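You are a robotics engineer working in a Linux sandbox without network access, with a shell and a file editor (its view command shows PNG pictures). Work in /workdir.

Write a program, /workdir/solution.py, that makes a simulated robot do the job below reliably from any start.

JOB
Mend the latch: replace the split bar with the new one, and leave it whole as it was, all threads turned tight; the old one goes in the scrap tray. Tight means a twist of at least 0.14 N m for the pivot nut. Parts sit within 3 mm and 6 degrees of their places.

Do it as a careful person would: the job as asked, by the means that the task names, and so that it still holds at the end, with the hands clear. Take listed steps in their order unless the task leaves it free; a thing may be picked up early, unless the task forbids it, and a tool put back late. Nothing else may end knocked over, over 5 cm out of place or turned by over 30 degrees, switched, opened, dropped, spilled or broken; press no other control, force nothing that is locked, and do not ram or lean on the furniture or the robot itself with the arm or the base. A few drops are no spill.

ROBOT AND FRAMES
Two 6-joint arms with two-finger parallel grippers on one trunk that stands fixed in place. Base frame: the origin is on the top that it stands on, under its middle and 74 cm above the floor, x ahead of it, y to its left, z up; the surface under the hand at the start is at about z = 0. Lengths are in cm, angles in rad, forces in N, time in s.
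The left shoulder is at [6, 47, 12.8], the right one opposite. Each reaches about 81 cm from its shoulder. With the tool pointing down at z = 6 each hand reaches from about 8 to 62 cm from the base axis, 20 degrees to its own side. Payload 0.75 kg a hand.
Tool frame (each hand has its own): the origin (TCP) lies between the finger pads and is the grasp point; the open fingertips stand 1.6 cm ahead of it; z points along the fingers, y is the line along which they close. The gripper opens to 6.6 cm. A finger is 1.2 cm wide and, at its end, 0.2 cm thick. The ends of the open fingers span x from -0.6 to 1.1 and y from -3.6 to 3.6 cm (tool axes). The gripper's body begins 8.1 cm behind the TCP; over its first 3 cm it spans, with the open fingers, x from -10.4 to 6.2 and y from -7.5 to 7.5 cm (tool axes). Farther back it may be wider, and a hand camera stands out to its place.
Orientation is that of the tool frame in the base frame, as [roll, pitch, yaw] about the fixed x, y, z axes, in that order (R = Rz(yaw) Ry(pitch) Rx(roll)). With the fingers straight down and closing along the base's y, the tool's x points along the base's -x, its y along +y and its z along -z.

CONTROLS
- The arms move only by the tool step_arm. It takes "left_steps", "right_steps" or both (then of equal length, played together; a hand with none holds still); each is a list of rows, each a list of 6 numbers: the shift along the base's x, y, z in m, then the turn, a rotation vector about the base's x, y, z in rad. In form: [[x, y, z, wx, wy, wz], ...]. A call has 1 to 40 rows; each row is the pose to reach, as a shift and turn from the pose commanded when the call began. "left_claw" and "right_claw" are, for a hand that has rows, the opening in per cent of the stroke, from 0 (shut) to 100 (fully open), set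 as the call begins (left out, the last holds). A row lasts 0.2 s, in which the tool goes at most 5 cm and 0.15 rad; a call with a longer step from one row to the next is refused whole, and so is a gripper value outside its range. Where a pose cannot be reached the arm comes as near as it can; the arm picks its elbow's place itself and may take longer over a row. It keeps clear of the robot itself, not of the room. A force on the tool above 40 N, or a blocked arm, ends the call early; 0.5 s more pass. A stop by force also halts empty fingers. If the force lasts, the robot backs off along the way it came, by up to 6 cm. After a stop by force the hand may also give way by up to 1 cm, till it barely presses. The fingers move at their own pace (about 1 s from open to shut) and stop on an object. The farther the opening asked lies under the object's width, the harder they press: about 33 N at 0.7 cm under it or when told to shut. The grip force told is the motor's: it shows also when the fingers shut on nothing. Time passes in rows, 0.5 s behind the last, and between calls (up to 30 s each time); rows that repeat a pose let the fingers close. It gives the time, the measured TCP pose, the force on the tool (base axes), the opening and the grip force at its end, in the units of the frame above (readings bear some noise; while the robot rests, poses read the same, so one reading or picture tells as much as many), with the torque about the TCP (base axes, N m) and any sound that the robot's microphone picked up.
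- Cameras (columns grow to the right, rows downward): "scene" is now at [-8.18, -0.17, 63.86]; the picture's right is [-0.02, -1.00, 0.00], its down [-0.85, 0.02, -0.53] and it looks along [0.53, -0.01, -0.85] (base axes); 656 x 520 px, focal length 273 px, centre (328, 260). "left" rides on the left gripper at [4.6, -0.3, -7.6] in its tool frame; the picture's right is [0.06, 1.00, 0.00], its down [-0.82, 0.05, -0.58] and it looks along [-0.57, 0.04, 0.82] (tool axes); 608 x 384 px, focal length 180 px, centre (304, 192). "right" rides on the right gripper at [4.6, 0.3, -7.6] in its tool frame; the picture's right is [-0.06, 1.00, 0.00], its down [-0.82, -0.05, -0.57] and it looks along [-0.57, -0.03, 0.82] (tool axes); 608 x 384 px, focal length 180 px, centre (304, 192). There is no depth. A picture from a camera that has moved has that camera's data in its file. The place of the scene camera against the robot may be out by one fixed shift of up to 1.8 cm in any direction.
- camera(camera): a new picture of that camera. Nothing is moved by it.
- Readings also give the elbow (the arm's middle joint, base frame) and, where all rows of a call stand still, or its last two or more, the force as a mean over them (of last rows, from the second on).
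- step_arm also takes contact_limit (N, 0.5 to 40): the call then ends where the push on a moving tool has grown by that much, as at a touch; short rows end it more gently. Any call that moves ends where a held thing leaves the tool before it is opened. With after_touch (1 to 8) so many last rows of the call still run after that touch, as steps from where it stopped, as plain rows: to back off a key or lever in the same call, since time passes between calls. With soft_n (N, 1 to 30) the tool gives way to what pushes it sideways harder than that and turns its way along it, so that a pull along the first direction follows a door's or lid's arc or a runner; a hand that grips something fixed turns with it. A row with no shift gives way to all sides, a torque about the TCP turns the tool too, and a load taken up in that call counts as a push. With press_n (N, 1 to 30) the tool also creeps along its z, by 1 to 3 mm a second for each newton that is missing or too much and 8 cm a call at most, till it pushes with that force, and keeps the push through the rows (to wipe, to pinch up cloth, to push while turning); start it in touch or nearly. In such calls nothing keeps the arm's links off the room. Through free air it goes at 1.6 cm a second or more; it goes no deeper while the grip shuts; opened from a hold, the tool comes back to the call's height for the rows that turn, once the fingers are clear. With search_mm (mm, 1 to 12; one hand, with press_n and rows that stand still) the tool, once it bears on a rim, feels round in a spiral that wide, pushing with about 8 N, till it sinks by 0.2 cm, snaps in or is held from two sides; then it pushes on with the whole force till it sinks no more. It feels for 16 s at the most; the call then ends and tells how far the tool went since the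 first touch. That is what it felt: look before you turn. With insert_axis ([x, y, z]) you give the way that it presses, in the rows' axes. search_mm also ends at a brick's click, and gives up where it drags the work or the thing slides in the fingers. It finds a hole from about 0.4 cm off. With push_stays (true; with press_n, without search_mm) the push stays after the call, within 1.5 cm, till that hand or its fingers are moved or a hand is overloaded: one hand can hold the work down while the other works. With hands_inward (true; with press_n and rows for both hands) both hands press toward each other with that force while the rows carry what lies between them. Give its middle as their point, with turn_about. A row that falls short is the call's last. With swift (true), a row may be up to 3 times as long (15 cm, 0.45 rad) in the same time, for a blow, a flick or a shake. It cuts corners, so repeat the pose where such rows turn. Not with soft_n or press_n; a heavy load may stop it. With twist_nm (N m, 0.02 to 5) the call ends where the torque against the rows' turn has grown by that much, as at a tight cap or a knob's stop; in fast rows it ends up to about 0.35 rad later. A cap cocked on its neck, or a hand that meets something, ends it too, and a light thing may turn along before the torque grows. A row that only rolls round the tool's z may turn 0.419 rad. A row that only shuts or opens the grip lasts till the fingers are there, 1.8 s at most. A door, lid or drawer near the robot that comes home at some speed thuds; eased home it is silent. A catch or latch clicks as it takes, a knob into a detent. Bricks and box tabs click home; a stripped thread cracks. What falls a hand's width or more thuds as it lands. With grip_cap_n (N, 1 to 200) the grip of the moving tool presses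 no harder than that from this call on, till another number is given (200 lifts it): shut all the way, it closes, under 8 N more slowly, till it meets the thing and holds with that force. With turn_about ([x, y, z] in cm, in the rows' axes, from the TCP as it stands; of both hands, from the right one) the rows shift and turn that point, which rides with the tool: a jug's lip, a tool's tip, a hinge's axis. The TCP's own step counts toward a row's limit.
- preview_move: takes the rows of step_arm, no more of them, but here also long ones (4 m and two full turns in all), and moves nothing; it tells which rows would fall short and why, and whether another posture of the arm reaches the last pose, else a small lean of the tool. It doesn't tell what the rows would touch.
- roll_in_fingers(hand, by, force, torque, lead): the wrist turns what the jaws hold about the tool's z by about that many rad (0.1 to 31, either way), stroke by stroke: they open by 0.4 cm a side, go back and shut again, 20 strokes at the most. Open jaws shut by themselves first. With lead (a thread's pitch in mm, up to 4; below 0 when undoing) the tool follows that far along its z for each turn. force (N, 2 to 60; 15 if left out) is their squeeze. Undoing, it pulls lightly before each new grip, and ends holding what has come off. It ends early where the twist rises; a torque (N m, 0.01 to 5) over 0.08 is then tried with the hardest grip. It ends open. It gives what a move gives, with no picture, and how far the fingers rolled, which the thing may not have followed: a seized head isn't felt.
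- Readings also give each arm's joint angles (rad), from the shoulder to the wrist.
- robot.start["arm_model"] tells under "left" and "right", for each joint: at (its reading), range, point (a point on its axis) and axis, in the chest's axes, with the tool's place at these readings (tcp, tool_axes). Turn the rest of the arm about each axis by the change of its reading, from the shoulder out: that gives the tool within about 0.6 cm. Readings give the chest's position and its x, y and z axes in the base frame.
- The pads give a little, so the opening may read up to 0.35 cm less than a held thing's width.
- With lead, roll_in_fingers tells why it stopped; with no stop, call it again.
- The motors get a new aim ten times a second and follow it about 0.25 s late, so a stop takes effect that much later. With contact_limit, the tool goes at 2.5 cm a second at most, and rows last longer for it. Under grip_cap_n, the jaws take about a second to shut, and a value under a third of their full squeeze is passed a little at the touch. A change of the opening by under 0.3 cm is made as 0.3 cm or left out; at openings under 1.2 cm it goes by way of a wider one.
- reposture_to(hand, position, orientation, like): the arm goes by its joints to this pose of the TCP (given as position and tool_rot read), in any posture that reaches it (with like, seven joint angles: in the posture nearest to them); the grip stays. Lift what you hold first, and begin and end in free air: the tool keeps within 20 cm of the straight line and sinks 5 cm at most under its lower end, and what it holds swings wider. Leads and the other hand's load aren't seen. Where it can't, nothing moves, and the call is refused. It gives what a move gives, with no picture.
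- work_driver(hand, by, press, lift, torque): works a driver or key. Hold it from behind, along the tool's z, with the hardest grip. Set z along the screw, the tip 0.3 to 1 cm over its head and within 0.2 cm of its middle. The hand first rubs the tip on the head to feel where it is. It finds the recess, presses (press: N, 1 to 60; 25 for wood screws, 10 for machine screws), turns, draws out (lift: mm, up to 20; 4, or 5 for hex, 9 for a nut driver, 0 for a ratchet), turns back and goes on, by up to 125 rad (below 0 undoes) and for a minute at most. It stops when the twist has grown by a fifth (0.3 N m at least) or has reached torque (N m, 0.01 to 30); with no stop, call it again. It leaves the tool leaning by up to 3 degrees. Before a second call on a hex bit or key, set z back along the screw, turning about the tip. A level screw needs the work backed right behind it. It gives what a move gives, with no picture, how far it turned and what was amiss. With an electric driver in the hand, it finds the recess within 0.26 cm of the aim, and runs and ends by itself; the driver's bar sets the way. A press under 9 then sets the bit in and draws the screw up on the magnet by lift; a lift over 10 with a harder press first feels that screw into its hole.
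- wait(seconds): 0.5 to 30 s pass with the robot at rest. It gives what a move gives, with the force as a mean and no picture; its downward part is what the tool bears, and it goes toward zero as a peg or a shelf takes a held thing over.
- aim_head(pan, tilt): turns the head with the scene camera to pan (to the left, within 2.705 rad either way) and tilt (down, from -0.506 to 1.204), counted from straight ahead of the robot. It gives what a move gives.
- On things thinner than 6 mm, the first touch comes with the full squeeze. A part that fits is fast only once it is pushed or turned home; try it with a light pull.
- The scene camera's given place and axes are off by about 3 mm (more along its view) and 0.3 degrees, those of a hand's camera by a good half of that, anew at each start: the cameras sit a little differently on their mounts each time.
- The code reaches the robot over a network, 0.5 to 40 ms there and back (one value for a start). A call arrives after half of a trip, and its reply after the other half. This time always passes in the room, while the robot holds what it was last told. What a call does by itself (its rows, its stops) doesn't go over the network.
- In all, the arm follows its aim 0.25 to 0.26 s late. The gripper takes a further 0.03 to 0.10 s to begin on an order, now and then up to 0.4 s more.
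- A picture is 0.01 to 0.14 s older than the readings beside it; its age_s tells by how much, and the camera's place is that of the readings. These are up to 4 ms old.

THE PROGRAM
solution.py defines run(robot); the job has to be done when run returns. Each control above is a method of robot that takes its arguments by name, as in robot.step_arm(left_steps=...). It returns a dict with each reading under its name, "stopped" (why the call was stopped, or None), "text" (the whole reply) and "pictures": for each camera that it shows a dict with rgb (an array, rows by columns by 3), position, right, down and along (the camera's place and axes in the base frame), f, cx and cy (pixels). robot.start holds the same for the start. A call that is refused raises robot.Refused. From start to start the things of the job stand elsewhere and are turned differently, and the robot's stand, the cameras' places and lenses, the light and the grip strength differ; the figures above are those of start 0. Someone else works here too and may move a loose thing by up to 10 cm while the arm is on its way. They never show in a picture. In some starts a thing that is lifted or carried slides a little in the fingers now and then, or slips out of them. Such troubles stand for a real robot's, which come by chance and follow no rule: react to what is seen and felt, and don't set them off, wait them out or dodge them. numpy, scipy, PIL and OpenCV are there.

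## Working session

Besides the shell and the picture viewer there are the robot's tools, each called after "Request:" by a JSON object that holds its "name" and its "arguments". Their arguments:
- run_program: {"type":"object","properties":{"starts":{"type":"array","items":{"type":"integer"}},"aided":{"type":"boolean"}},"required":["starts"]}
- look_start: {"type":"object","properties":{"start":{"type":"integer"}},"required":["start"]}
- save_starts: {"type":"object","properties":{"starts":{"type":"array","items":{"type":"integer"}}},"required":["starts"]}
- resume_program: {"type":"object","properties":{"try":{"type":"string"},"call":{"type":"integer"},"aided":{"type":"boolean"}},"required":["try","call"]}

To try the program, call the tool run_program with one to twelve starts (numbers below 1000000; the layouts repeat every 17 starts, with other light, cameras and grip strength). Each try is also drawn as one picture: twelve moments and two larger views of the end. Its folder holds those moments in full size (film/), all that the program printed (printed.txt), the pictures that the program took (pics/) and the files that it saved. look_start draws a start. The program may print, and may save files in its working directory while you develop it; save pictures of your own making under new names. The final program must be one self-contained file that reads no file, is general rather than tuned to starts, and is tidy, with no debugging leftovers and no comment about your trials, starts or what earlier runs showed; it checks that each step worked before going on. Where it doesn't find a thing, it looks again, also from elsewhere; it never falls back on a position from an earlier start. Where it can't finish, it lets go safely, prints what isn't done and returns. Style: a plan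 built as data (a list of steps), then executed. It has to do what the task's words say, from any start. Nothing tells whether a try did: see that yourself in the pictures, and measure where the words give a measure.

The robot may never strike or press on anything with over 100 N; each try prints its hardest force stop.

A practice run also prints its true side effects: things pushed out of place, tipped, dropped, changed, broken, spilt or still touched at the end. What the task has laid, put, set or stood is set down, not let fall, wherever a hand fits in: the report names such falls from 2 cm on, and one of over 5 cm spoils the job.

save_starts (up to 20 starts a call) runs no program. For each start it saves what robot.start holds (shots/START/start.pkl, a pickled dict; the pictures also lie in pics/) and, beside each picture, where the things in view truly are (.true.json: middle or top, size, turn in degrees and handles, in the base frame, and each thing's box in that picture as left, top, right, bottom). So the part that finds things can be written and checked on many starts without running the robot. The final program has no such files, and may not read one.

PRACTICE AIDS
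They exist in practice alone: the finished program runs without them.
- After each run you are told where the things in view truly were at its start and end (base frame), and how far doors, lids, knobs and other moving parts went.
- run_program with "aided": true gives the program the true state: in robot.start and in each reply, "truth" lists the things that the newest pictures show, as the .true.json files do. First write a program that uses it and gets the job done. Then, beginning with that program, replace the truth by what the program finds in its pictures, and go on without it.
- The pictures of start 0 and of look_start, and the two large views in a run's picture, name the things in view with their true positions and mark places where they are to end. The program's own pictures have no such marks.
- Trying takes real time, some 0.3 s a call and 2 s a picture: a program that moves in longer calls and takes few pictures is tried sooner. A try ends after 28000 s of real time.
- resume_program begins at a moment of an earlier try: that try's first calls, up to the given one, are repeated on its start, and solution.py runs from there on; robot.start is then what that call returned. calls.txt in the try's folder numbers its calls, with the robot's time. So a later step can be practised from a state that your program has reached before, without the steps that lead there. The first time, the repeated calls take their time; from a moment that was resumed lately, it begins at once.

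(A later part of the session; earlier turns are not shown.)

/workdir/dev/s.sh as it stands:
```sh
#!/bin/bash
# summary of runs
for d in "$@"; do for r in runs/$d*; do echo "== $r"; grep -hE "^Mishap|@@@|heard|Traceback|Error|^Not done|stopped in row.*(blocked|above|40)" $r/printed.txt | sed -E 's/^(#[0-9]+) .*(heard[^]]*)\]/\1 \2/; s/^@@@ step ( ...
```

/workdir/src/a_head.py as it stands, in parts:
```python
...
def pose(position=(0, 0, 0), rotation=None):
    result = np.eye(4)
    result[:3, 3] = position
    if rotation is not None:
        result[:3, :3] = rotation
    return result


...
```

Request:
{"name": "run_program", "arguments": {"starts": [4,5,6,7,8,9,10,11], "aided": true}}

```text
start 4: the program ran to its end; ended at 510 s after 318 calls; force stops 0; side effects: none; picture: runs/023_start4/film.png
truly, at the start (base frame, cm): new bar middle [16.2, 6.2, 2.0], turned -85.0 degrees; latch staple middle [38.3, 2.0, 3.6], turned -90.0 degrees; latch keeper middle [35.0, -6.6, 3.6], turned -90.0 degrees; pivot nut middle [37.7, 18.0, 4.9], turned -90.0 degrees; split bar middle [37.7, 6.0, 4.2], turned -90.0 degrees; latch scrap top [36.7, -22.0, 0.4], turned -90.0 degrees; latch leaflet middle [57.7, 20.0, 13.3], turned -86.0 degrees; scrap tray middle [36.7, -22.0, 1.5], turned -90.0 degrees; front shoe middle [24.4, 47.1, 2.5], turned -90.0 degrees; shoe spring middle [26.3, 52.9, 1.4], turned -90.0 degrees; shoe spring middle [22.5, 52.9, 1.4], turned -90.0 degrees
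truly, at the end (base frame, cm): new bar middle [37.7, 6.0, 4.2], turned -90.0 degrees; latch staple middle [38.3, 2.0, 3.7], turned -90.0 degrees; latch keeper middle [35.0, -6.6, 3.6], turned -90.0 degrees; pivot nut middle [37.7, 18.0, 4.9], turned 133.0 degrees; split bar middle [36.6, -22.1, 2.4], turned 180.0 degrees; latch scrap top [36.7, -22.0, 0.4], turned -90.0 degrees; front shoe middle [24.4, 47.1, 2.5], turned -90.0 degrees; shoe spring middle [22.5, 52.9, 1.4], turned -90.0 degrees; scrap tray middle [36.7, -22.0, 1.5], turned -90.0 degrees; latch leaflet middle [57.7, 20.0, 13.3], turned -86.0 degrees
.34 -0.02 -0.03  0.01]  p [37.69, 17.49, 10.84] r [3.091, -0.014, 0.297] F [0.4, 0.3, -3.5] T [-0.06, -0.01, -0.05] w 4.71 
#312 camera left new bar[37.7, 6.0, 4.2] y-90.0 t0 staple[38.3, 2.0, 3.7] y-90.0 t0 nut[37.7, 18.0, 4.9] y133.0 t0 split bar[36.6, -22.1, 2.4] y180.0 t0
     fit147 board sup 1.00 ext 171 at [37.2  17.58  0.02] yaw 0.2 tilt 0.2 change [ 0.01 -0.01  0.02] [ 0.16  0.13 -0.02]
     fit148 nut sup 0.90 ext 29 at [37.21 17.59  3.69] yaw 0.2 tilt 0.0 change [0.01 0.02 0.01] [-0.01 -0.01  0.  ]
@@@ step 8 turn the pivot nut tight OK calls 312 real 396 s
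=== state 312 after step 8
#313 l t505 20x[ -0.8  -10.22   8.38  -0.05   0.11   1.9 ] {'left_claw': 100.0} p [37.46, 7.08, 20.05] r [3.123, 0.009, 2.196] F [-7.6, 10.5, -4.9] T [0.01, -0.07, -0.1] w 6.61 
#314 camera left new bar[37.7, 6.0, 4.2] y-90.0 t0 staple[38.3, 2.0, 3.7] y-90.0 t0 nut[37.7, 18.0, 4.9] y133.0 t0 split bar[36.6, -22.1, 2.4] y180.0 t0
     fit149 board sup 1.00 ext 145 at [37.02 17.48 -0.01] yaw 0.2 tilt 0.6 change [-0.02  0.04  0.06] [-0.37  0.5  -0.03]
#315 camera left new bar[37.7, 6.0, 4.2] y-90.0 t0 staple[38.3, 2.0, 3.7] y-90.0 t0 nut[37.7, 18.0, 4.9] y133.0 t0 split bar[36.6, -22.1, 2.4] y180.0 t0
     fit150 board sup 1.00 ext 145 at [37.21 17.57  0.  ] yaw 0.2 tilt 0.1 change [0.03 0.01 0.  ] [-0.01  0.09 -0.01]
     fit151 staple sup 0.96 ext 65 at [37.85  1.51  2.22] yaw 0.2 tilt 0.0 change [-0.09 -0.03  0.  ] [ 0.01 -0.06 -0.03]
#316 camera left new bar[37.7, 6.0, 4.2] y-90.0 t0 staple[38.3, 2.0, 3.7] y-90.0 t0 nut[37.7, 18.0, 4.9] y133.0 t0 split bar[36.6, -22.1, 2.4] y180.0 t0
     fit152 board sup 1.00 ext 146 at [37.21 17.56 -0.  ] yaw 0.2 tilt 0.0 change [ 0.02  0.   -0.  ] [-0.01  0.05  0.  ]
     fit153 nut sup 0.99 ext 24 at [37.17 17.57  3.68] yaw 0.2 tilt 0.0 change [-0.04 -0.02 -0.01] [ 0.   -0.01  0.  ]
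#317 camera left new bar[37.7, 6.0, 4.2] y-90.0 t0 staple[38.3, 2.0, 3.7] y-90.0 t0 nut[37.7, 18.0, 4.9] y133.0 t0 split bar[36.6, -22.1, 2.4] y180.0 t0
     fit154 board sup 1.00 ext 146 at [37.21 17.57  0.01] yaw 0.2 tilt 0.0 change [0.01 0.01 0.01] [0.01 0.02 0.  ]
     fit155 new bar sup 0.92 ext 99 at [37.11  5.57  2.33] yaw 0.1 tilt 1.0 change [-0.04 -0.12  0.03] [ 0.1   0.03 -0.04]
#318 l t510 11x[-13.42  29.03   4.52  -0.05   0.04   0.91]  p [24.09, 35.61, 25.36] r [-3.107, 0.017, 3.107] F [2.7, -1.9, 2.8] T [0.03, -0.05, -0.05] w 6.61 
@@@ step 9 look the work over and take the hands clear OK calls 318 real 404 s
=== state 318 after step 9

start 5: the program ran to its end; ended at 524 s after 334 calls; force stops 0; side effects: none; picture: runs/023_start5/film.png
truly, at the start (base frame, cm): new bar middle [17.2, -0.2, 2.0], turned -75.0 degrees; latch staple middle [38.3, 2.0, 3.6], turned -90.0 degrees; latch keeper middle [35.0, -6.6, 3.6], turned -90.0 degrees; pivot nut middle [37.7, 18.0, 4.9], turned -90.0 degrees; split bar middle [37.7, 6.0, 4.2], turned -90.0 degrees; latch scrap top [36.7, -22.0, 0.4], turned -90.0 degrees; scrap tray middle [36.7, -22.0, 1.5], turned -90.0 degrees; latch leaflet middle [58.0, 7.2, 13.3], turned -85.0 degrees; front shoe middle [24.4, 47.1, 2.5], turned -90.0 degrees; shoe spring middle [26.3, 52.9, 1.4], turned -90.0 degrees; shoe spring middle [22.5, 52.9, 1.4], turned -90.0 degrees
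truly, at the end (base frame, cm): new bar middle [37.6, 6.1, 4.2], turned -90.0 degrees; latch staple middle [38.3, 2.0, 3.6], turned -90.0 degrees; latch keeper middle [35.0, -6.6, 3.6], turned -90.0 degrees; pivot nut middle [37.7, 18.0, 4.9], turned -178.0 degrees; split bar middle [37.1, -21.7, 2.4], turned -180.0 degrees; latch scrap top [36.7, -22.0, 0.4], turned -90.0 degrees; front shoe middle [24.4, 47.1, 2.5], turned -90.0 degrees; shoe spring middle [26.3, 52.9, 1.4], turned -90.0 degrees; shoe spring middle [22.5, 52.9, 1.4], turned -90.0 degrees; scrap tray middle [36.7, -22.0, 1.5], turned -90.0 degrees
.  ]  p [37.83, 18.67, 10.99] r [-3.11, 0.035, -0.11] F [-0.4, -0.1, -3.4] T [-0.01, -0.09, 0.06] w 4.73 
#328 camera left new bar[37.6, 6.1, 4.2] y-90.0 t0 staple[38.3, 2.0, 3.6] y-90.0 t0 nut[37.7, 18.0, 4.9] y-178.0 t0 split bar[37.1, -21.7, 2.4] y-180.0 t0
     fit128 board sup 0.89 ext 163 at [36.83 17.97 -0.  ] yaw 0.0 tilt 0.3 change [ 0.05  0.01 -0.  ] [ 0.06  0.26 -0.04]
     fit129 nut sup 0.98 ext 32 at [36.83 17.94  3.71] yaw 0.0 tilt 0.0 change [-0.01  0.    0.03] [ 0.   -0.01 -0.01]
@@@ step 8 turn the pivot nut tight OK calls 328 real 375 s
=== state 328 after step 8
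#329 l t519 23x[ -0.35 -10.88   8.45   0.01  -0.02   2.34] {'left_claw': 100.0} p [37.9, 7.45, 20.13] r [3.136, -0.043, 2.23] F [-7.6, 10.1, -5.9] T [-0.08, -0.06, -0.04] w 6.6 
#330 camera left new bar[37.6, 6.1, 4.2] y-90.0 t0 staple[38.3, 2.0, 3.6] y-90.0 t0 nut[37.7, 18.0, 4.9] y-178.0 t0 split bar[37.1, -21.7, 2.4] y-180.0 t0
     fit130 board sup 1.00 ext 151 at [36.83 18.    0.04] yaw 0.1 tilt 0.2 change [-0.01 -0.02  0.  ] [ 0.21 -0.06  0.08]
#331 camera left new bar[37.6, 6.1, 4.2] y-90.0 t0 staple[38.3, 2.0, 3.6] y-90.0 t0 nut[37.7, 18.0, 4.9] y-178.0 t0 split bar[37.1, -21.7, 2.4] y-180.0 t0
     fit131 board sup 1.00 ext 150 at [36.84 17.94  0.  ] yaw 0.0 tilt 0.0 change [-0.   -0.    0.01] [-0.02 -0.01 -0.01]
     fit132 staple sup 0.97 ext 65 at [37.39  1.93  2.19] yaw -0.2 tilt 0.2 change [-0.06 -0.02 -0.01] [-0.   -0.04  0.  ]
#332 camera left new bar[37.6, 6.1, 4.2] y-90.0 t0 staple[38.3, 2.0, 3.6] y-90.0 t0 nut[37.7, 18.0, 4.9] y-178.0 t0 split bar[37.1, -21.7, 2.4] y-180.0 t0
     fit133 board sup 1.00 ext 150 at [36.84 17.94 -0.01] yaw 0.1 tilt 0.0 change [-0.  0. -0.] [-0.02 -0.01  0.01]
     fit134 nut sup 0.99 ext 23 at [36.8  17.93  3.7 ] yaw 0.0 tilt 0.0 change [-0.03 -0.01 -0.01] [ 0.   -0.01 -0.  ]
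#333 camera left new bar[37.6, 6.1, 4.2] y-90.0 t0 staple[38.3, 2.0, 3.6] y-90.0 t0 nut[37.7, 18.0, 4.9] y-178.0 t0 split bar[37.1, -21.7, 2.4] y-180.0 t0
     fit135 board sup 1.00 ext 150 at [36.84 17.95 -0.  ] yaw 0.0 tilt 0.0 change [-0.    0.01 -0.  ] [-0.   -0.01  0.  ]
     fit136 new bar sup 0.91 ext 105 at [36.67  5.98  2.28] yaw 0.1 tilt 1.1 change [-0.05 -0.13  0.04] [ 0.07 -0.01 -0.01]
#334 l t524 11x[-13.17  29.07   4.52  -0.    -0.03   0.93]  p [24.54, 36.07, 25.26] r [3.124, -0.006, -3.135] F [3.6, -1.6, 2.3] T [-0.08, -0.04, -0.1] w 6.6 
@@@ step 9 look the work over and take the hands clear OK calls 334 real 383 s
=== state 334 after step 9

start 6: the program ran to its end; ended at 563 s after 372 calls; force stops 0; side effects: none; picture: runs/023_start6/film.png
truly, at the start (base frame, cm): new bar middle [12.5, -20.9, 2.0], turned -33.0 degrees; latch staple middle [38.3, -18.0, 3.6], turned -90.0 degrees; latch keeper middle [34.9, -26.6, 3.6], turned -90.0 degrees; pivot nut middle [37.7, -2.0, 4.9], turned -90.0 degrees; split bar middle [37.7, -14.0, 4.2], turned -90.0 degrees; latch scrap top [36.7, -42.0, 0.4], turned -90.0 degrees; scrap tray middle [36.7, -42.0, 1.5], turned -90.0 degrees; drum clamp plate middle [24.4, 54.8, 2.2], turned -90.0 degrees; setting plate middle [24.4, 60.0, 2.1], turned -90.0 degrees; shoe spring middle [26.3, 32.9, 1.4], turned -90.0 degrees; shoe spring middle [22.5, 32.9, 1.4], turned -90.0 degrees; front shoe middle [24.4, 27.1, 2.5], turned -90.0 degrees
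truly, at the end (base frame, cm): new bar middle [37.7, -13.9, 4.2], turned -90.0 degrees; latch staple middle [38.3, -18.0, 3.6], turned -90.0 degrees; latch keeper middle [34.9, -26.6, 3.6], turned -90.0 degrees; pivot nut middle [37.7, -2.0, 4.9], turned -152.0 degrees; split bar middle [36.6, -41.7, 2.4], turned 0.0 degrees; latch scrap top [36.7, -42.0, 0.4], turned -90.0 degrees; front shoe middle [24.4, 27.1, 2.5], turned -90.0 degrees; shoe spring middle [22.5, 32.9, 1.4], turned -90.0 degrees; shoe spring middle [26.3, 32.9, 1.4], turned -90.0 degrees; scrap tray middle [36.7, -42.0, 1.5], turned -90.0 degrees; drum clamp plate middle [24.4, 54.8, 2.2], turned -90.0 degrees; setting plate middle [24.4, 60.0, 2.1], turned -90.0 degrees
-13.9, 4.2] y-90.0 t0 staple[38.3, -18.0, 3.6] y-90.0 t0 nut[37.7, -2.0, 4.9] y-152.0 t0 split bar[36.6, -41.7, 2.4] y0.0 t0
     fit186 board sup 0.99 ext 181 at [38.06 -1.84  0.03] yaw 0.3 tilt 0.1 change [ 0.01 -0.01  0.03] [-0.03  0.12  0.24]
     fit187 nut sup 0.96 ext 30 at [38.07 -1.82  3.67] yaw 0.0 tilt 0.0 change [-0.01  0.01 -0.01] [-0.02 -0.   -0.  ]
@@@ step 8 turn the pivot nut tight OK calls 366 real 445 s
=== state 366 after step 8
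#367 r t558 25x[ 1.55 -8.66  8.63 -0.03  0.08 -2.62] {'right_claw': 100.0} p [39.5, -10.32, 20.32] r [3.128, -0.052, -2.312] F [1.8, 2.0, -1.9] T [0.12, -0.03, 0.09] w 6.61 
#368 camera right new bar[37.7, -13.9, 4.2] y-90.0 t0 staple[38.3, -18.0, 3.6] y-90.0 t0 nut[37.7, -2.0, 4.9] y-152.0 t0 split bar[36.6, -41.7, 2.4] y0.0 t0
     fit188 board sup 0.98 ext 148 at [37.99 -1.84  0.12] yaw 0.3 tilt 0.5 change [-0.05 -0.18  0.05] [0.5  0.   0.25]
#369 camera right new bar[37.7, -13.9, 4.2] y-90.0 t0 staple[38.3, -18.0, 3.6] y-90.0 t0 nut[37.7, -2.0, 4.9] y-152.0 t0 split bar[36.6, -41.7, 2.4] y0.0 t0
     fit189 board sup 0.99 ext 148 at [38.07 -1.83  0.01] yaw 0.0 tilt 0.1 change [-0.03 -0.02  0.  ] [ 0.06 -0.08  0.01]
     fit190 staple sup 0.92 ext 66 at [ 38.62 -17.81   2.22] yaw -0.2 tilt 0.1 change [-0.03  0.    0.01] [-0.02 -0.04 -0.2 ]
#370 camera right new bar[37.7, -13.9, 4.2] y-90.0 t0 staple[38.3, -18.0, 3.6] y-90.0 t0 nut[37.7, -2.0, 4.9] y-152.0 t0 split bar[36.6, -41.7, 2.4] y0.0 t0
     fit191 board sup 0.98 ext 147 at [38.08 -1.83  0.  ] yaw 0.0 tilt 0.1 change [-0.03 -0.01  0.  ] [ 0.02 -0.09  0.  ]
     fit192 nut sup 1.00 ext 13 at [38.05 -1.79  3.67] yaw 0.0 tilt 0.0 change [-0.02  0.02 -0.  ] [-0.   -0.01  0.  ]
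#371 camera right new bar[37.7, -13.9, 4.2] y-90.0 t0 staple[38.3, -18.0, 3.6] y-90.0 t0 nut[37.7, -2.0, 4.9] y-152.0 t0 split bar[36.6, -41.7, 2.4] y0.0 t0
     fit193 board sup 0.98 ext 147 at [38.08 -1.84 -0.  ] yaw 0.0 tilt 0.1 change [-0.03 -0.01 -0.  ] [ 0.02 -0.09 -0.  ]
     fit194 new bar sup 0.79 ext 93 at [ 37.94 -13.78   2.25] yaw 0.2 tilt 1.3 change [-0.03 -0.08  0.03] [0.07 0.17 0.33]
     fit195 new bar sup 0.89 ext 107 at [ 37.83 -13.84   3.16] yaw -0.2 tilt 2.8 change [-0.15 -0.13  0.94] [-0.64  2.13 -0.04]
#372 r t563 10x[-16.28 -26.04   4.38   0.02  -0.01  -0.82]  p [23.17, -36.45, 26.43] r [3.115, 0.003, -3.131] F [3.1, 1.1, 2.3] T [0.07, -0.02, 0.06] w 6.61 
@@@ step 9 look the work over and take the hands clear OK calls 372 real 453 s
=== state 372 after step 9

start 7: the program ran to its end; ended at 530 s after 320 calls; force stops 0; side effects: none; picture: runs/023_start7/film.png
truly, at the start (base frame, cm): new bar middle [21.7, 11.0, 2.0], turned 92.0 degrees; latch staple middle [38.3, 2.0, 3.6], turned -90.0 degrees; latch keeper middle [34.9, -6.6, 3.6], turned -90.0 degrees; pivot nut middle [37.7, 18.0, 4.9], turned -90.0 degrees; split bar middle [37.7, 6.0, 4.2], turned -90.0 degrees; latch scrap top [36.7, -22.0, 0.4], turned -90.0 degrees; scrap tray middle [36.7, -22.0, 1.5], turned -90.0 degrees; latch leaflet middle [59.0, 11.0, 13.3], turned -89.0 degrees; front shoe middle [24.4, 47.1, 2.5], turned -90.0 degrees; shoe spring middle [26.3, 52.9, 1.4], turned -90.0 degrees; shoe spring middle [22.5, 52.9, 1.4], turned -90.0 degrees
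truly, at the end (base frame, cm): new bar middle [37.6, 6.1, 4.2], turned -90.0 degrees; latch staple middle [38.3, 2.0, 3.6], turned -90.0 degrees; latch keeper middle [34.9, -6.6, 3.6], turned -90.0 degrees; pivot nut middle [37.7, 18.0, 4.9], turned 135.0 degrees; split bar middle [36.4, -22.1, 2.4], turned 180.0 degrees; latch scrap top [36.7, -22.0, 0.4], turned -90.0 degrees; front shoe middle [24.4, 47.1, 2.5], turned -90.0 degrees; shoe spring middle [26.3, 52.9, 1.4], turned -90.0 degrees; shoe spring middle [22.5, 52.9, 1.4], turned -90.0 degrees; scrap tray middle [36.7, -22.0, 1.5], turned -90.0 degrees; latch leaflet middle [59.0, 11.0, 13.3], turned -89.0 degrees
   -0.01  0.01]  p [37.69, 17.94, 10.08] r [3.138, 0.012, 0.48] F [0.1, 0.2, -4.1] T [-0.08, -0.03, -0.07] w 4.69 
#314 camera left new bar[37.6, 6.1, 4.2] y-90.0 t0 staple[38.3, 2.0, 3.6] y-90.0 t0 nut[37.7, 18.0, 4.9] y135.0 t0 split bar[36.4, -22.1, 2.4] y180.0 t0
     fit144 board sup 1.00 ext 155 at [36.48 18.37 -0.01] yaw -0.0 tilt 0.4 change [-0.15 -0.16 -0.01] [-0.24  0.34 -0.2 ]
     fit145 nut sup 0.89 ext 29 at [36.69 18.59  3.69] yaw 0.2 tilt 0.0 change [0.01 0.02 0.01] [-0.01 -0.01  0.01]
@@@ step 8 turn the pivot nut tight OK calls 314 real 385 s
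=== state 314 after step 8
#315 l t526 19x[  0.19 -10.89   9.01  -0.     0.07   1.81] {'left_claw': 100.0} p [38.26, 6.94, 19.83] r [-3.133, -0.021, 2.29] F [-9.0, 11.4, -4.6] T [-0.05, -0.1, -0.07] w 6.59 
#316 camera left new bar[37.6, 6.1, 4.2] y-90.0 t0 staple[38.3, 2.0, 3.6] y-90.0 t0 nut[37.7, 18.0, 4.9] y135.0 t0 split bar[36.4, -22.1, 2.4] y180.0 t0
     fit146 board sup 0.99 ext 148 at [37.02 18.51  0.06] yaw -0.5 tilt 0.2 change [ 0.19 -0.13  0.03] [ 0.18 -0.06 -0.64]
#317 camera left new bar[37.6, 6.1, 4.2] y-90.0 t0 staple[38.3, 2.0, 3.6] y-90.0 t0 nut[37.7, 18.0, 4.9] y135.0 t0 split bar[36.4, -22.1, 2.4] y180.0 t0
     fit147 board sup 0.99 ext 148 at [36.69 18.57  0.01] yaw 0.2 tilt 0.2 change [ 0.05 -0.01  0.  ] [ 0.05  0.15 -0.  ]
     fit148 staple sup 0.96 ext 66 at [37.29  2.55  2.15] yaw -0.3 tilt 0.0 change [-0.08 -0.03  0.01] [ 0.01 -0.06 -0.11]
#318 camera left new bar[37.6, 6.1, 4.2] y-90.0 t0 staple[38.3, 2.0, 3.6] y-90.0 t0 nut[37.7, 18.0, 4.9] y135.0 t0 split bar[36.4, -22.1, 2.4] y180.0 t0
     fit149 board sup 0.98 ext 148 at [36.68 18.56  0.01] yaw 0.2 tilt 0.1 change [ 0.03 -0.01  0.  ] [0.02 0.11 0.  ]
     fit150 nut sup 1.00 ext 21 at [36.65 18.57  3.69] yaw 0.2 tilt 0.0 change [-0.04 -0.02 -0.  ] [-0.   -0.01 -0.01]
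#319 camera left new bar[37.6, 6.1, 4.2] y-90.0 t0 staple[38.3, 2.0, 3.6] y-90.0 t0 nut[37.7, 18.0, 4.9] y135.0 t0 split bar[36.4, -22.1, 2.4] y180.0 t0
     fit151 board sup 0.99 ext 148 at [36.69 18.57  0.  ] yaw 0.2 tilt 0.0 change [ 0.01  0.   -0.  ] [0.   0.04 0.  ]
     fit152 new bar sup 0.93 ext 104 at [36.54  6.63  2.27] yaw 0.3 tilt 1.3 change [-0.06 -0.09  0.05] [0.07 0.07 0.11]
#320 l t530 10x[-13.13  28.85   4.65  -0.01   0.01   0.9 ]  p [25.29, 35.25, 25.58] r [-3.122, -0.009, -3.095] F [3.8, -2.8, 2.8] T [-0.08, -0.05, -0.07] w 6.59 
@@@ step 9 look the work over and take the hands clear OK calls 320 real 393 s
=== state 320 after step 9

start 8: the program ran to its end; ended at 656 s after 474 calls; force stops 0; side effects: none; picture: runs/023_start8/film.png
truly, at the start (base frame, cm): new bar middle [19.8, -2.2, 2.0], turned -67.0 degrees; latch staple middle [38.3, -13.0, 3.6], turned -90.0 degrees; latch keeper middle [34.9, -21.6, 3.6], turned -90.0 degrees; pivot nut middle [37.7, 3.0, 4.9], turned -90.0 degrees; split bar middle [37.7, -9.0, 4.2], turned -90.0 degrees; latch scrap top [36.7, -37.0, 0.4], turned -90.0 degrees; shoe spring middle [26.3, 37.9, 1.4], turned -90.0 degrees; shoe spring middle [22.5, 37.9, 1.4], turned -90.0 degrees; front shoe middle [24.4, 32.1, 2.5], turned -90.0 degrees; scrap tray middle [36.7, -37.0, 1.5], turned -90.0 degrees
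truly, at the end (base frame, cm): new bar middle [39.1, -8.9, 4.2], turned -83.0 degrees; latch staple middle [38.1, -12.8, 4.7], turned -88.0 degrees; latch keeper middle [34.9, -21.6, 3.6], turned -90.0 degrees; pivot nut middle [33.2, 5.5, 3.5], turned 14.0 degrees; split bar middle [36.9, -37.5, 2.4], turned -1.0 degrees; latch scrap top [36.7, -37.0, 0.4], turned -90.0 degrees; latch leaflet middle [58.9, -1.4, 13.3], turned -91.0 degrees; front shoe middle [24.4, 32.1, 2.5], turned -90.0 degrees; shoe spring middle [26.3, 37.9, 1.4], turned -90.0 degrees; shoe spring middle [22.5, 37.9, 1.4], turned -90.0 degrees; scrap tray middle [36.7, -37.0, 1.5], turned -90.0 degrees; drum clamp plate middle [24.4, 59.8, 2.2], turned -90.0 degrees; setting plate middle [24.4, 65.0, 2.1], turned -90.0 degrees
 tilt 0.0 change [-0.02 -0.03 -0.03] [-0.   -0.03 -0.04]
     fit381 staple sup 0.73 ext 85 at [ 37.72 -12.31   3.7 ] yaw -0.6 tilt 12.5 change [ 0.01  0.   -0.04] [ 0.04 -1.24  0.11]
     fit382 staple sup 0.76 ext 88 at [ 37.77 -12.33   3.66] yaw -0.4 tilt 15.1 change [0.07 0.   0.02] [ 0.4  -3.84 -0.03]
#467 r t647 8x[-0.13  0.03  0.01  0.    0.01 -0.  ]  p [38.21, -12.55, 5.97] r [3.128, -0.065, -3.068] F [1.9, 0.3, 9.0] T [-0.06, 0.3, -0.18] w 2.29 
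#468 camera right new bar[39.1, -8.9, 4.2] y-83.0 t0 staple[38.1, -13.1, 4.6] y-92.0 t9 nut[33.2, 5.5, 3.5] y14.0 t0 split bar[36.9, -37.5, 2.4] y-1.0 t0
     fit383 board sup 0.87 ext 210 at [37.04  3.71 -0.01] yaw -0.1 tilt 0.0 change [ 0.01 -0.   -0.01] [ 0.   -0.04  0.04]
     fit384 staple sup 0.75 ext 86 at [ 37.73 -12.32   3.72] yaw -0.9 tilt 13.2 change [ 0.01  0.01 -0.04] [ 0.16 -1.15 -0.07]
     fit385 staple sup 0.78 ext 89 at [ 37.78 -12.34   3.69] yaw -0.7 tilt 15.6 change [0.07 0.   0.01] [ 0.62 -3.6  -0.18]
#469 r t650 8x[-0.14  0.04  0.01  0.    0.01 -0.  ]  p [38.19, -12.56, 5.95] r [3.126, -0.07, -3.072] F [3.2, 1.1, 9.5] T [-0.04, 0.3, -0.05] w 2.29 
Mishap: the staple does not go on
@@@ step 5 press the staple back on FAILED calls 469 real 561 s
#470 r t651 5x[ 0.42  0.35  3.27  0.02 -0.03  0.  ]  p [37.95, -12.53, 6.38] r [-3.14, -0.073, -3.059] F [-1.1, -1.9, -20.2] T [0.33, -0.34, -0.05] w 2.29 
#471 camera right new bar[39.1, -8.9, 4.2] y-83.0 t0 staple[37.9, -13.1, 4.9] y-91.0 t15 nut[33.2, 5.5, 3.5] y14.0 t0 split bar[36.9, -37.5, 2.4] y-1.0 t0
     fit386 board sup 0.90 ext 232 at [37.01  3.72  0.05] yaw -0.1 tilt 0.2 change [-0.01  0.    0.03] [0.06 0.15 0.03]
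     fit387 staple sup 0.64 ext 81 at [ 37.57 -12.39   4.  ] yaw -0.8 tilt 13.3 change [-0.09 -0.05  0.09] [-0.16 -0.42  0.64]
     fit388 staple sup 0.75 ext 92 at [ 37.67 -12.37   3.93] yaw -0.5 tilt 19.5 change [ 0.05 -0.03  0.21] [-0.13 -6.59  0.34]
#472 r t654 3x[ 0.5  -0.14  0.56 -0.03  0.25  0.01]  p [38.28, -12.18, 8.31] r [3.138, -0.309, -3.044] F [-0.4, 0.1, -0.7] T [0.01, -0.04, 0.0] w 0.0 ['stopped in row 3 (right hand): the held thing left the tool; the commanded pose is now the measured one']
#473 r t655 1x[0. 0. 0. 0. 0. 0.] {'right_claw': 59.09090909090909} p [38.28, -12.18, 8.32] r [3.138, -0.309, -3.044] F [-1.1, -0.8, -0.7] T [0.1, -0.07, -0.03] w 3.89 
#474 r t656 2x[ 0.04  0.04  3.47  0.01 -0.02 -0.01]  p [38.2, -12.25, 10.86] r [3.14, -0.309, -3.047] F [-0.6, -1.3, -4.7] T [0.06, -0.09, 0.09] w 3.89

start 9: the program ran to its end; ended at 742 s after 474 calls; force stops 0; side effects: none; picture: runs/023_start9/film.png
truly, at the start (base frame, cm): new bar middle [22.4, -12.0, 2.0], turned -2.0 degrees; latch staple middle [38.3, 2.0, 3.6], turned -90.0 degrees; latch keeper middle [35.0, -6.6, 3.6], turned -90.0 degrees; pivot nut middle [37.7, 18.0, 4.9], turned -90.0 degrees; split bar middle [37.7, 6.0, 4.2], turned -90.0 degrees; latch scrap top [36.7, -22.0, 0.4], turned -90.0 degrees; scrap tray middle [36.7, -22.0, 1.5], turned -90.0 degrees; latch leaflet middle [59.1, 13.0, 13.3], turned -92.0 degrees; front shoe middle [24.4, 47.1, 2.5], turned -90.0 degrees
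truly, at the end (base frame, cm): new bar middle [37.6, 6.1, 4.2], turned -90.0 degrees; latch staple middle [38.3, 2.0, 3.6], turned -90.0 degrees; latch keeper middle [35.0, -6.6, 3.6], turned -90.0 degrees; pivot nut middle [37.7, 18.0, 4.9], turned 131.0 degrees; split bar middle [37.1, -22.0, 2.4], turned -179.0 degrees; latch scrap top [36.7, -22.0, 0.4], turned -90.0 degrees; front shoe middle [24.4, 47.1, 2.5], turned -90.0 degrees; shoe spring middle [26.3, 52.9, 1.4], turned -90.0 degrees; shoe spring middle [22.5, 52.9, 1.4], turned -90.0 degrees; scrap tray middle [36.7, -22.0, 1.5], turned -90.0 degrees; latch leaflet middle [59.1, 13.0, 13.3], turned -92.0 degrees
 -0.02  0.01]  p [37.21, 18.01, 10.86] r [3.105, 0.064, 0.351] F [0.2, -0.3, -2.8] T [-0.07, -0.04, -0.05] w 4.72 
#468 camera left new bar[37.6, 6.1, 4.2] y-90.0 t0 staple[38.3, 2.0, 3.6] y-90.0 t0 nut[37.7, 18.0, 4.9] y131.0 t0 split bar[37.1, -22.0, 2.4] y-179.0 t0
     fit272 board sup 0.99 ext 180 at [36.46 17.95 -0.  ] yaw -0.3 tilt 0.6 change [-0.26  0.04  0.  ] [-0.11  0.63 -0.59]
     fit273 nut sup 0.88 ext 29 at [36.85 17.96  3.71] yaw 0.3 tilt 0.0 change [0.01 0.02 0.03] [-0.   -0.02  0.  ]
@@@ step 8 turn the pivot nut tight OK calls 468 real 576 s
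=== state 468 after step 8
#469 l t737 20x[ -0.25 -10.52   8.27   0.07   0.16   1.93] {'left_claw': 100.0} p [37.45, 7.4, 19.92] r [-3.073, -0.007, 2.291] F [-6.7, 8.4, -3.8] T [-0.05, -0.08, -0.04] w 6.59 
#470 camera left new bar[37.6, 6.1, 4.2] y-90.0 t0 staple[38.3, 2.0, 3.6] y-90.0 t0 nut[37.7, 18.0, 4.9] y131.0 t0 split bar[37.1, -22.0, 2.4] y-179.0 t0
     fit274 board sup 1.00 ext 150 at [36.94 17.87  0.03] yaw -1.8 tilt 0.6 change [-0.09 -0.08  0.02] [ 0.04  0.62 -2.12]
#471 camera left new bar[37.6, 6.1, 4.2] y-90.0 t0 staple[38.3, 2.0, 3.6] y-90.0 t0 nut[37.7, 18.0, 4.9] y131.0 t0 split bar[37.1, -22.0, 2.4] y-179.0 t0
     fit275 board sup 1.00 ext 150 at [36.84 17.94  0.01] yaw 0.3 tilt 0.1 change [ 0.02 -0.    0.  ] [ 0.02  0.06 -0.02]
     fit276 staple sup 0.96 ext 66 at [37.47  1.93  2.22] yaw 0.2 tilt 0.2 change [-0.07 -0.04  0.  ] [ 0.02 -0.05 -0.03]
#472 camera left new bar[37.6, 6.1, 4.2] y-90.0 t0 staple[38.3, 2.0, 3.6] y-90.0 t0 nut[37.7, 18.0, 4.9] y131.0 t0 split bar[37.1, -22.0, 2.4] y-179.0 t0
     fit277 board sup 1.00 ext 150 at [36.85 17.94  0.01] yaw 0.3 tilt 0.0 change [ 0.01 -0.    0.  ] [ 0.01  0.02 -0.01]
     fit278 nut sup 0.98 ext 24 at [36.81 17.93  3.71] yaw 0.3 tilt 0.0 change [-0.04 -0.03 -0.  ] [-0. -0.  0.]
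#473 camera left new bar[37.6, 6.1, 4.2] y-90.0 t0 staple[38.3, 2.0, 3.6] y-90.0 t0 nut[37.7, 18.0, 4.9] y131.0 t0 split bar[37.1, -22.0, 2.4] y-179.0 t0
     fit279 board sup 1.00 ext 150 at [36.84 17.93  0.01] yaw 0.3 tilt 0.1 change [ 0.02 -0.01  0.01] [0.   0.05 0.01]
     fit280 new bar sup 0.92 ext 101 at [36.75  5.98  2.14] yaw 0.4 tilt 1.4 change [-0.05 -0.02  0.04] [0.02 0.03 0.  ]
#474 l t742 11x[-13.16  28.89   4.73   0.03   0.06   0.88]  p [24.37, 35.82, 25.32] r [-3.08, -0.058, -3.119] F [2.7, -2.1, 2.7] T [-0.07, -0.05, -0.03] w 6.59 
@@@ step 9 look the work over and take the hands clear OK calls 474 real 583 s
=== state 474 after step 9

start 10: the program ran to its end; ended at 494 s after 304 calls; force stops 0; side effects: none; picture: runs/023_start10/film.png
truly, at the start (base frame, cm): new bar middle [16.6, -9.9, 2.0], turned -56.0 degrees; latch staple middle [38.3, -13.0, 3.6], turned -90.0 degrees; latch keeper middle [35.0, -21.6, 3.6], turned -90.0 degrees; pivot nut middle [37.7, 3.0, 4.9], turned -90.0 degrees; split bar middle [37.7, -9.0, 4.2], turned -90.0 degrees; latch scrap top [36.7, -37.0, 0.4], turned -90.0 degrees; scrap tray middle [36.7, -37.0, 1.5], turned -90.0 degrees; front shoe middle [24.4, 32.1, 2.5], turned -90.0 degrees; latch leaflet middle [61.8, -8.7, 13.3], turned -91.0 degrees; shoe spring middle [26.3, 37.9, 1.4], turned -90.0 degrees; shoe spring middle [22.5, 37.9, 1.4], turned -90.0 degrees
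truly, at the end (base frame, cm): new bar middle [37.6, -9.0, 4.2], turned -90.0 degrees; latch staple middle [38.3, -13.0, 3.7], turned -90.0 degrees; latch keeper middle [35.0, -21.6, 3.6], turned -90.0 degrees; pivot nut middle [37.7, 3.0, 4.9], turned 175.0 degrees; split bar middle [36.8, -37.0, 2.4], turned 0.0 degrees; latch scrap top [36.7, -37.0, 0.4], turned -90.0 degrees; front shoe middle [24.4, 32.1, 2.5], turned -90.0 degrees; shoe spring middle [22.5, 37.9, 1.4], turned -90.0 degrees; shoe spring middle [26.3, 37.9, 1.4], turned -90.0 degrees; scrap tray middle [36.7, -37.0, 1.5], turned -90.0 degrees; drum clamp plate middle [24.4, 59.8, 2.2], turned -90.0 degrees; setting plate middle [24.4, 65.0, 2.1], turned -90.0 degrees
73 s
=== state 296 after step 8
#297 l t484 26x[-13.02  31.16  12.36  -0.27  -0.02   2.83]  p [25.14, 32.85, 25.54] r [3.103, 0.07, 2.927] F [4.0, -3.0, 3.2] T [0.01, -0.05, -0.06] w 4.69 
#298 l t486 3x[-0.92  2.84 -0.62 -0.03  0.    0.25]  p [24.35, 35.74, 24.95] r [3.124, 0.07, -3.101] F [3.2, -3.3, 3.1] T [-0.01, -0.08, -0.07] w 4.69 
#299 r t489 12x[13.84 27.65 -6.82 -0.02 -0.02  0.9 ] {'right_claw': 100.0} p [37.54, -7.76, 18.64] r [3.136, -0.024, -2.271] F [-6.4, -10.2, -3.9] T [0.1, -0.01, -0.08] w 6.6 
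#300 camera right new bar[37.6, -9.0, 4.2] y-90.0 t0 staple[38.3, -13.0, 3.7] y-90.0 t0 nut[37.7, 3.0, 4.9] y175.0 t0 split bar[36.8, -37.0, 2.4] y0.0 t0
     fit111 board sup 0.99 ext 160 at [37.8   2.65  0.08] yaw 0.1 tilt 0.6 change [ 0.09 -0.01 -0.02] [ 0.49 -0.38  0.26]
#301 camera right new bar[37.6, -9.0, 4.2] y-90.0 t0 staple[38.3, -13.0, 3.7] y-90.0 t0 nut[37.7, 3.0, 4.9] y175.0 t0 split bar[36.8, -37.0, 2.4] y0.0 t0
     fit112 board sup 0.99 ext 159 at [37.64  2.49  0.  ] yaw -0.2 tilt 0.0 change [ 0.   -0.01 -0.  ] [0.02 0.01 0.01]
     fit113 staple sup 0.85 ext 84 at [ 38.16 -13.48   2.28] yaw -0.3 tilt 0.1 change [-0.11  0.    0.08] [ 0.03 -0.11 -0.08]
     fit114 staple sup 0.86 ext 86 at [ 38.1  -13.46   2.54] yaw -0.5 tilt 0.5 change [-0.17  0.02  0.34] [-0.32  0.36 -0.26]
#302 camera right new bar[37.6, -9.0, 4.2] y-90.0 t0 staple[38.3, -13.0, 3.7] y-90.0 t0 nut[37.7, 3.0, 4.9] y175.0 t0 split bar[36.8, -37.0, 2.4] y0.0 t0
     fit115 board sup 0.99 ext 159 at [37.64  2.49 -0.  ] yaw -0.2 tilt 0.0 change [ 0.  0. -0.] [-0.01  0.01 -0.  ]
     fit116 nut sup 0.96 ext 12 at [37.62  2.51  3.69] yaw -0.2 tilt 0.0 change [-0.01  0.   -0.01] [ 0.   -0.01 -0.  ]
#303 camera right new bar[37.6, -9.0, 4.2] y-90.0 t0 staple[38.3, -13.0, 3.7] y-90.0 t0 nut[37.7, 3.0, 4.9] y175.0 t0 split bar[36.8, -37.0, 2.4] y0.0 t0
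     fit117 board sup 0.99 ext 159 at [37.64  2.5   0.01] yaw -0.2 tilt 0.0 change [-0.01  0.    0.  ] [ 0.   -0.03 -0.  ]
     fit118 new bar sup 0.83 ext 111 at [37.44 -9.6   2.27] yaw -0.1 tilt 1.0 change [-0.04 -0.11  0.06] [-0.03  0.17  0.1 ]
     fit119 new bar sup 0.82 ext 120 at [37.36 -9.8   3.13] yaw -0.3 tilt 2.2 change [-0.12 -0.29  0.93] [-0.91 -2.5  -0.04]
#304 r t494 10x[-13.57 -28.18   5.62   0.02  -0.    -0.89]  p [24.16, -35.85, 25.03] r [3.124, 0.004, -3.136] F [3.9, 2.1, 2.2] T [0.07, -0.04, 0.04] w 6.6 
@@@ step 9 look the work over and take the hands clear OK calls 304 real 383 s
=== state 304 after step 9

start 11: the program ran to its end; ended at 520 s after 315 calls; force stops 0; side effects: none; picture: runs/023_start11/film.png
truly, at the start (base frame, cm): new bar middle [34.3, 25.3, 2.0], turned 1.0 degrees; latch staple middle [38.3, 2.0, 3.6], turned -90.0 degrees; latch keeper middle [34.9, -6.6, 3.6], turned -90.0 degrees; pivot nut middle [37.7, 18.0, 4.9], turned -90.0 degrees; split bar middle [37.7, 6.0, 4.2], turned -90.0 degrees; latch scrap top [35.2, -15.7, 0.4], turned 93.0 degrees; scrap tray middle [35.2, -15.7, 1.5], turned 93.0 degrees; latch leaflet middle [62.5, 6.9, 13.3], turned -87.0 degrees; front shoe middle [24.4, 47.1, 2.5], turned -90.0 degrees; shoe spring middle [26.3, 52.9, 1.4], turned -90.0 degrees; shoe spring middle [22.5, 52.9, 1.4], turned -90.0 degrees
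truly, at the end (base frame, cm): new bar middle [37.6, 6.1, 4.2], turned -90.0 degrees; latch staple middle [38.3, 2.0, 3.6], turned -90.0 degrees; latch keeper middle [34.9, -6.6, 3.6], turned -90.0 degrees; pivot nut middle [37.7, 18.0, 4.9], turned 132.0 degrees; split bar middle [35.5, -15.7, 2.4], turned -177.0 degrees; latch scrap top [35.2, -15.7, 0.4], turned 93.0 degrees; front shoe middle [24.4, 47.1, 2.5], turned -90.0 degrees; shoe spring middle [22.5, 52.9, 1.4], turned -90.0 degrees; shoe spring middle [26.3, 52.9, 1.4], turned -90.0 degrees; scrap tray middle [35.2, -15.7, 1.5], turned 93.0 degrees
 0.01]  p [37.24, 17.79, 10.55] r [3.114, 0.007, 0.094] F [0.2, 0.6, -3.9] T [-0.02, -0.1, -0.07] w 4.67 
#309 camera left new bar[37.6, 6.1, 4.2] y-90.0 t0 staple[38.3, 2.0, 3.6] y-90.0 t0 nut[37.7, 18.0, 4.9] y132.0 t0 split bar[35.5, -15.7, 2.4] y-177.0 t0
     fit130 board sup 0.98 ext 210 at [36.79 18.51 -0.  ] yaw 0.0 tilt 0.9 change [-0.03 -0.04  0.  ] [ 0.02  0.91 -0.16]
     fit131 nut sup 0.99 ext 33 at [36.98 18.55  3.69] yaw 0.2 tilt 0.0 change [-0.01  0.    0.01] [-0.01 -0.    0.  ]
@@@ step 8 turn the pivot nut tight OK calls 309 real 381 s
=== state 309 after step 8
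#310 l t515 22x[  0.04 -10.96   8.37  -0.03   0.11   2.24] {'left_claw': 100.0} p [37.67, 6.7, 19.75] r [-3.133, 0.003, 2.342] F [-7.5, 9.8, -5.6] T [-0.08, -0.02, -0.07] w 6.58 
#311 camera left new bar[37.6, 6.1, 4.2] y-90.0 t0 staple[38.3, 2.0, 3.6] y-90.0 t0 nut[37.7, 18.0, 4.9] y132.0 t0 split bar[35.5, -15.7, 2.4] y-177.0 t0
     fit132 board sup 0.99 ext 148 at [37.01 18.17 -0.05] yaw -0.6 tilt 0.4 change [-0.08 -0.24  0.02] [-0.38  0.13 -0.73]
#312 camera left new bar[37.6, 6.1, 4.2] y-90.0 t0 staple[38.3, 2.0, 3.6] y-90.0 t0 nut[37.7, 18.0, 4.9] y132.0 t0 split bar[35.5, -15.7, 2.4] y-177.0 t0
     fit133 board sup 0.99 ext 148 at [36.99 18.55 -0.  ] yaw 0.2 tilt 0.0 change [-0.   -0.   -0.01] [ 0.02 -0.01 -0.01]
     fit134 staple sup 0.95 ext 66 at [37.59  2.53  2.11] yaw 0.2 tilt 0.1 change [-0.07 -0.01 -0.02] [-0.01 -0.03  0.03]
#313 camera left new bar[37.6, 6.1, 4.2] y-90.0 t0 staple[38.3, 2.0, 3.6] y-90.0 t0 nut[37.7, 18.0, 4.9] y132.0 t0 split bar[35.5, -15.7, 2.4] y-177.0 t0
     fit135 board sup 0.99 ext 148 at [36.99 18.54 -0.01] yaw 0.2 tilt 0.0 change [-0.01 -0.   -0.01] [-0.   -0.04  0.  ]
     fit136 nut sup 0.99 ext 22 at [36.97 18.53  3.68] yaw 0.2 tilt 0.0 change [-0.01 -0.02 -0.01] [ 0.01 -0.01 -0.  ]
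#314 camera left new bar[37.6, 6.1, 4.2] y-90.0 t0 staple[38.3, 2.0, 3.6] y-90.0 t0 nut[37.7, 18.0, 4.9] y132.0 t0 split bar[35.5, -15.7, 2.4] y-177.0 t0
     fit137 board sup 0.99 ext 148 at [36.99 18.55  0.  ] yaw 0.2 tilt 0.0 change [-0.01  0.01  0.  ] [-0.   -0.02 -0.01]
     fit138 new bar sup 0.86 ext 101 at [36.86  6.61  2.37] yaw 0.2 tilt 0.7 change [-0.07 -0.11  0.04] [0.09 0.02 0.02]
#315 l t520 10x[-13.56  28.53   4.85  -0.03   0.03   0.9 ]  p [23.82, 34.78, 25.57] r [-3.103, 0.004, -3.057] F [3.9, -2.9, 3.9] T [-0.09, -0.09, -0.1] w 6.58 
@@@ step 9 look the work over and take the hands clear OK calls 315 real 389 s
=== state 315 after step 9
```

```bash
cd /workdir; dev/s.sh 023
```

```text
== runs/023_start10
[0 OK #8 24s] [1 OK #83 115s] #90 heard: pop' [2 OK #99 135s] [3 OK #124 168s] [4 OK #164 208s] [5 OK #197 252s] [6 OK #214 270s] [7 OK #241 307s] [8 OK #296 373s] [9 OK #304 383s] 
== runs/023_start11
[0 OK #8 21s] [1 OK #81 104s] #89 heard: pop' [2 OK #97 122s] [3 OK #137 177s] [4 OK #180 229s] #206 heard: snap' [5 OK #209 258s] [6 OK #222 269s] [7 OK #246 296s] [8 OK #309 381s] [9 OK #315 389s] 
== runs/023_start4
[0 OK #8 19s] [1 OK #84 110s] #93 heard: pop' [2 OK #102 130s] [3 OK #144 189s] [4 OK #181 227s] #208 heard: snap' #209 heard: pop' [5 OK #211 265s] [6 OK #229 284s] Mishap: the nut is not where it was [7 OK #256 319s] [8 OK #312 396s] [9 OK #318 404s] 
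== runs/023_start5
[0 OK #8 20s] [1 OK #84 102s] #95 heard: pop' [2 OK #103 123s] [3 OK #147 181s] [4 OK #189 224s] #217 heard: snap' [5 OK #220 260s] [6 OK #236 274s] [7 OK #261 302s] [8 OK #328 375s] [9 OK #334 383s] 
== runs/023_start6
[0 OK #8 25s] [1 OK #85 119s] #92 heard: pop' [2 OK #103 140s] [3 OK #128 176s] [4 OK #170 220s] Mishap: the staple does not go on Mishap: the staple does not go on #249 heard: snap' [5 OK #252 327s] [6 OK #266 339s] [7 OK #294 369s] [8 OK #366 445s] [9 OK #372 453s] 
== runs/023_start7
[0 OK #8 20s] [1 OK #80 99s] #90 heard: pop' [2 OK #99 117s] [3 OK #141 175s] [4 OK #197 242s] #222 heard: snap' [5 OK #225 274s] [6 OK #238 285s] [7 OK #263 313s] [8 OK #314 385s] [9 OK #320 393s] 
== runs/023_start8
[0 OK #8 21s] [1 OK #88 108s] #95 heard: pop' [2 OK #104 127s] [3 OK #129 158s] Mishap: the new bar has moved [4 OK #176 212s] Mishap: the staple does not go on Mishap: the staple does not go on Mishap: the staple does not go on Mishap: the staple does not go on Mishap: the staple does not go on Mishap: the staple does not go on Mishap: the staple does not go on Mishap: the staple does not go on [5 FAILED #469 561s] 
== runs/023_start9
[0 OK #8 23s] [1 OK #82 113s] #91 heard: pop' [2 OK #99 131s] [3 OK #138 190s] [4 OK #194 267s] #224 heard: snap' Mishap: the fingers did not come clear of the staple #236 heard: pop' Mishap: the staple does not snap home Mishap: the staple does not snap home Mishap: the staple does not snap home #368 heard: snap' [5 OK #371 464s] [6 OK #384 474s] [7 OK #410 503s] [8 OK #468 576s] [9 OK #474 583s] 
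```

```bash
cd /workdir && cat > dev/l.sh <<'E'
#!/bin/bash
# l.sh RUN FROM TO [width]: the log between two call numbers, compactly
f=$(ls runs/$1*/log.txt 2>/dev/null | head -1); [ -z "$f" ] && f=$(ls runs/$1*/printed.txt | head -1)
awk -v a=$2 -v b=$3 '/^#[0-9]+ /{n=substr($1,2)+0} n>=a && n<=b' $f | sed -E 's/\["(left|right) joints allow[^"]*"(, )?/[/; s/ \[\]$//; s/  +/ /g; s/\[ /[/g; s/ \]/]/g; s/; the commanded pose.*//; s/\(left hand\)|\(right hand\)//; s/, /,/g; s/ change .*//; s/(left|right)_claw/claw/; s/([0-9]\.[0-9]{2})[0-9]{4,}/\1/g; s/ split bar.*//' | { if [ -n "$ONLY" ]; then perl -pe 's/ (new bar|staple|nut)\[[^]]*\] y\S+ t\S+/index($ENV{ONLY},$1)>=0?$&:""/ge if /camera/'; else cat; fi; } | cut -c1-${4:-200}
E
ONLY=staple dev/l.sh 023_start4 192 212; echo; ONLY="staple new bar" dev/l.sh 023_start8 176 225
```

```text
dev/l.sh: line 4: perl: command not found
dev/l.sh: line 4: perl: command not found
```

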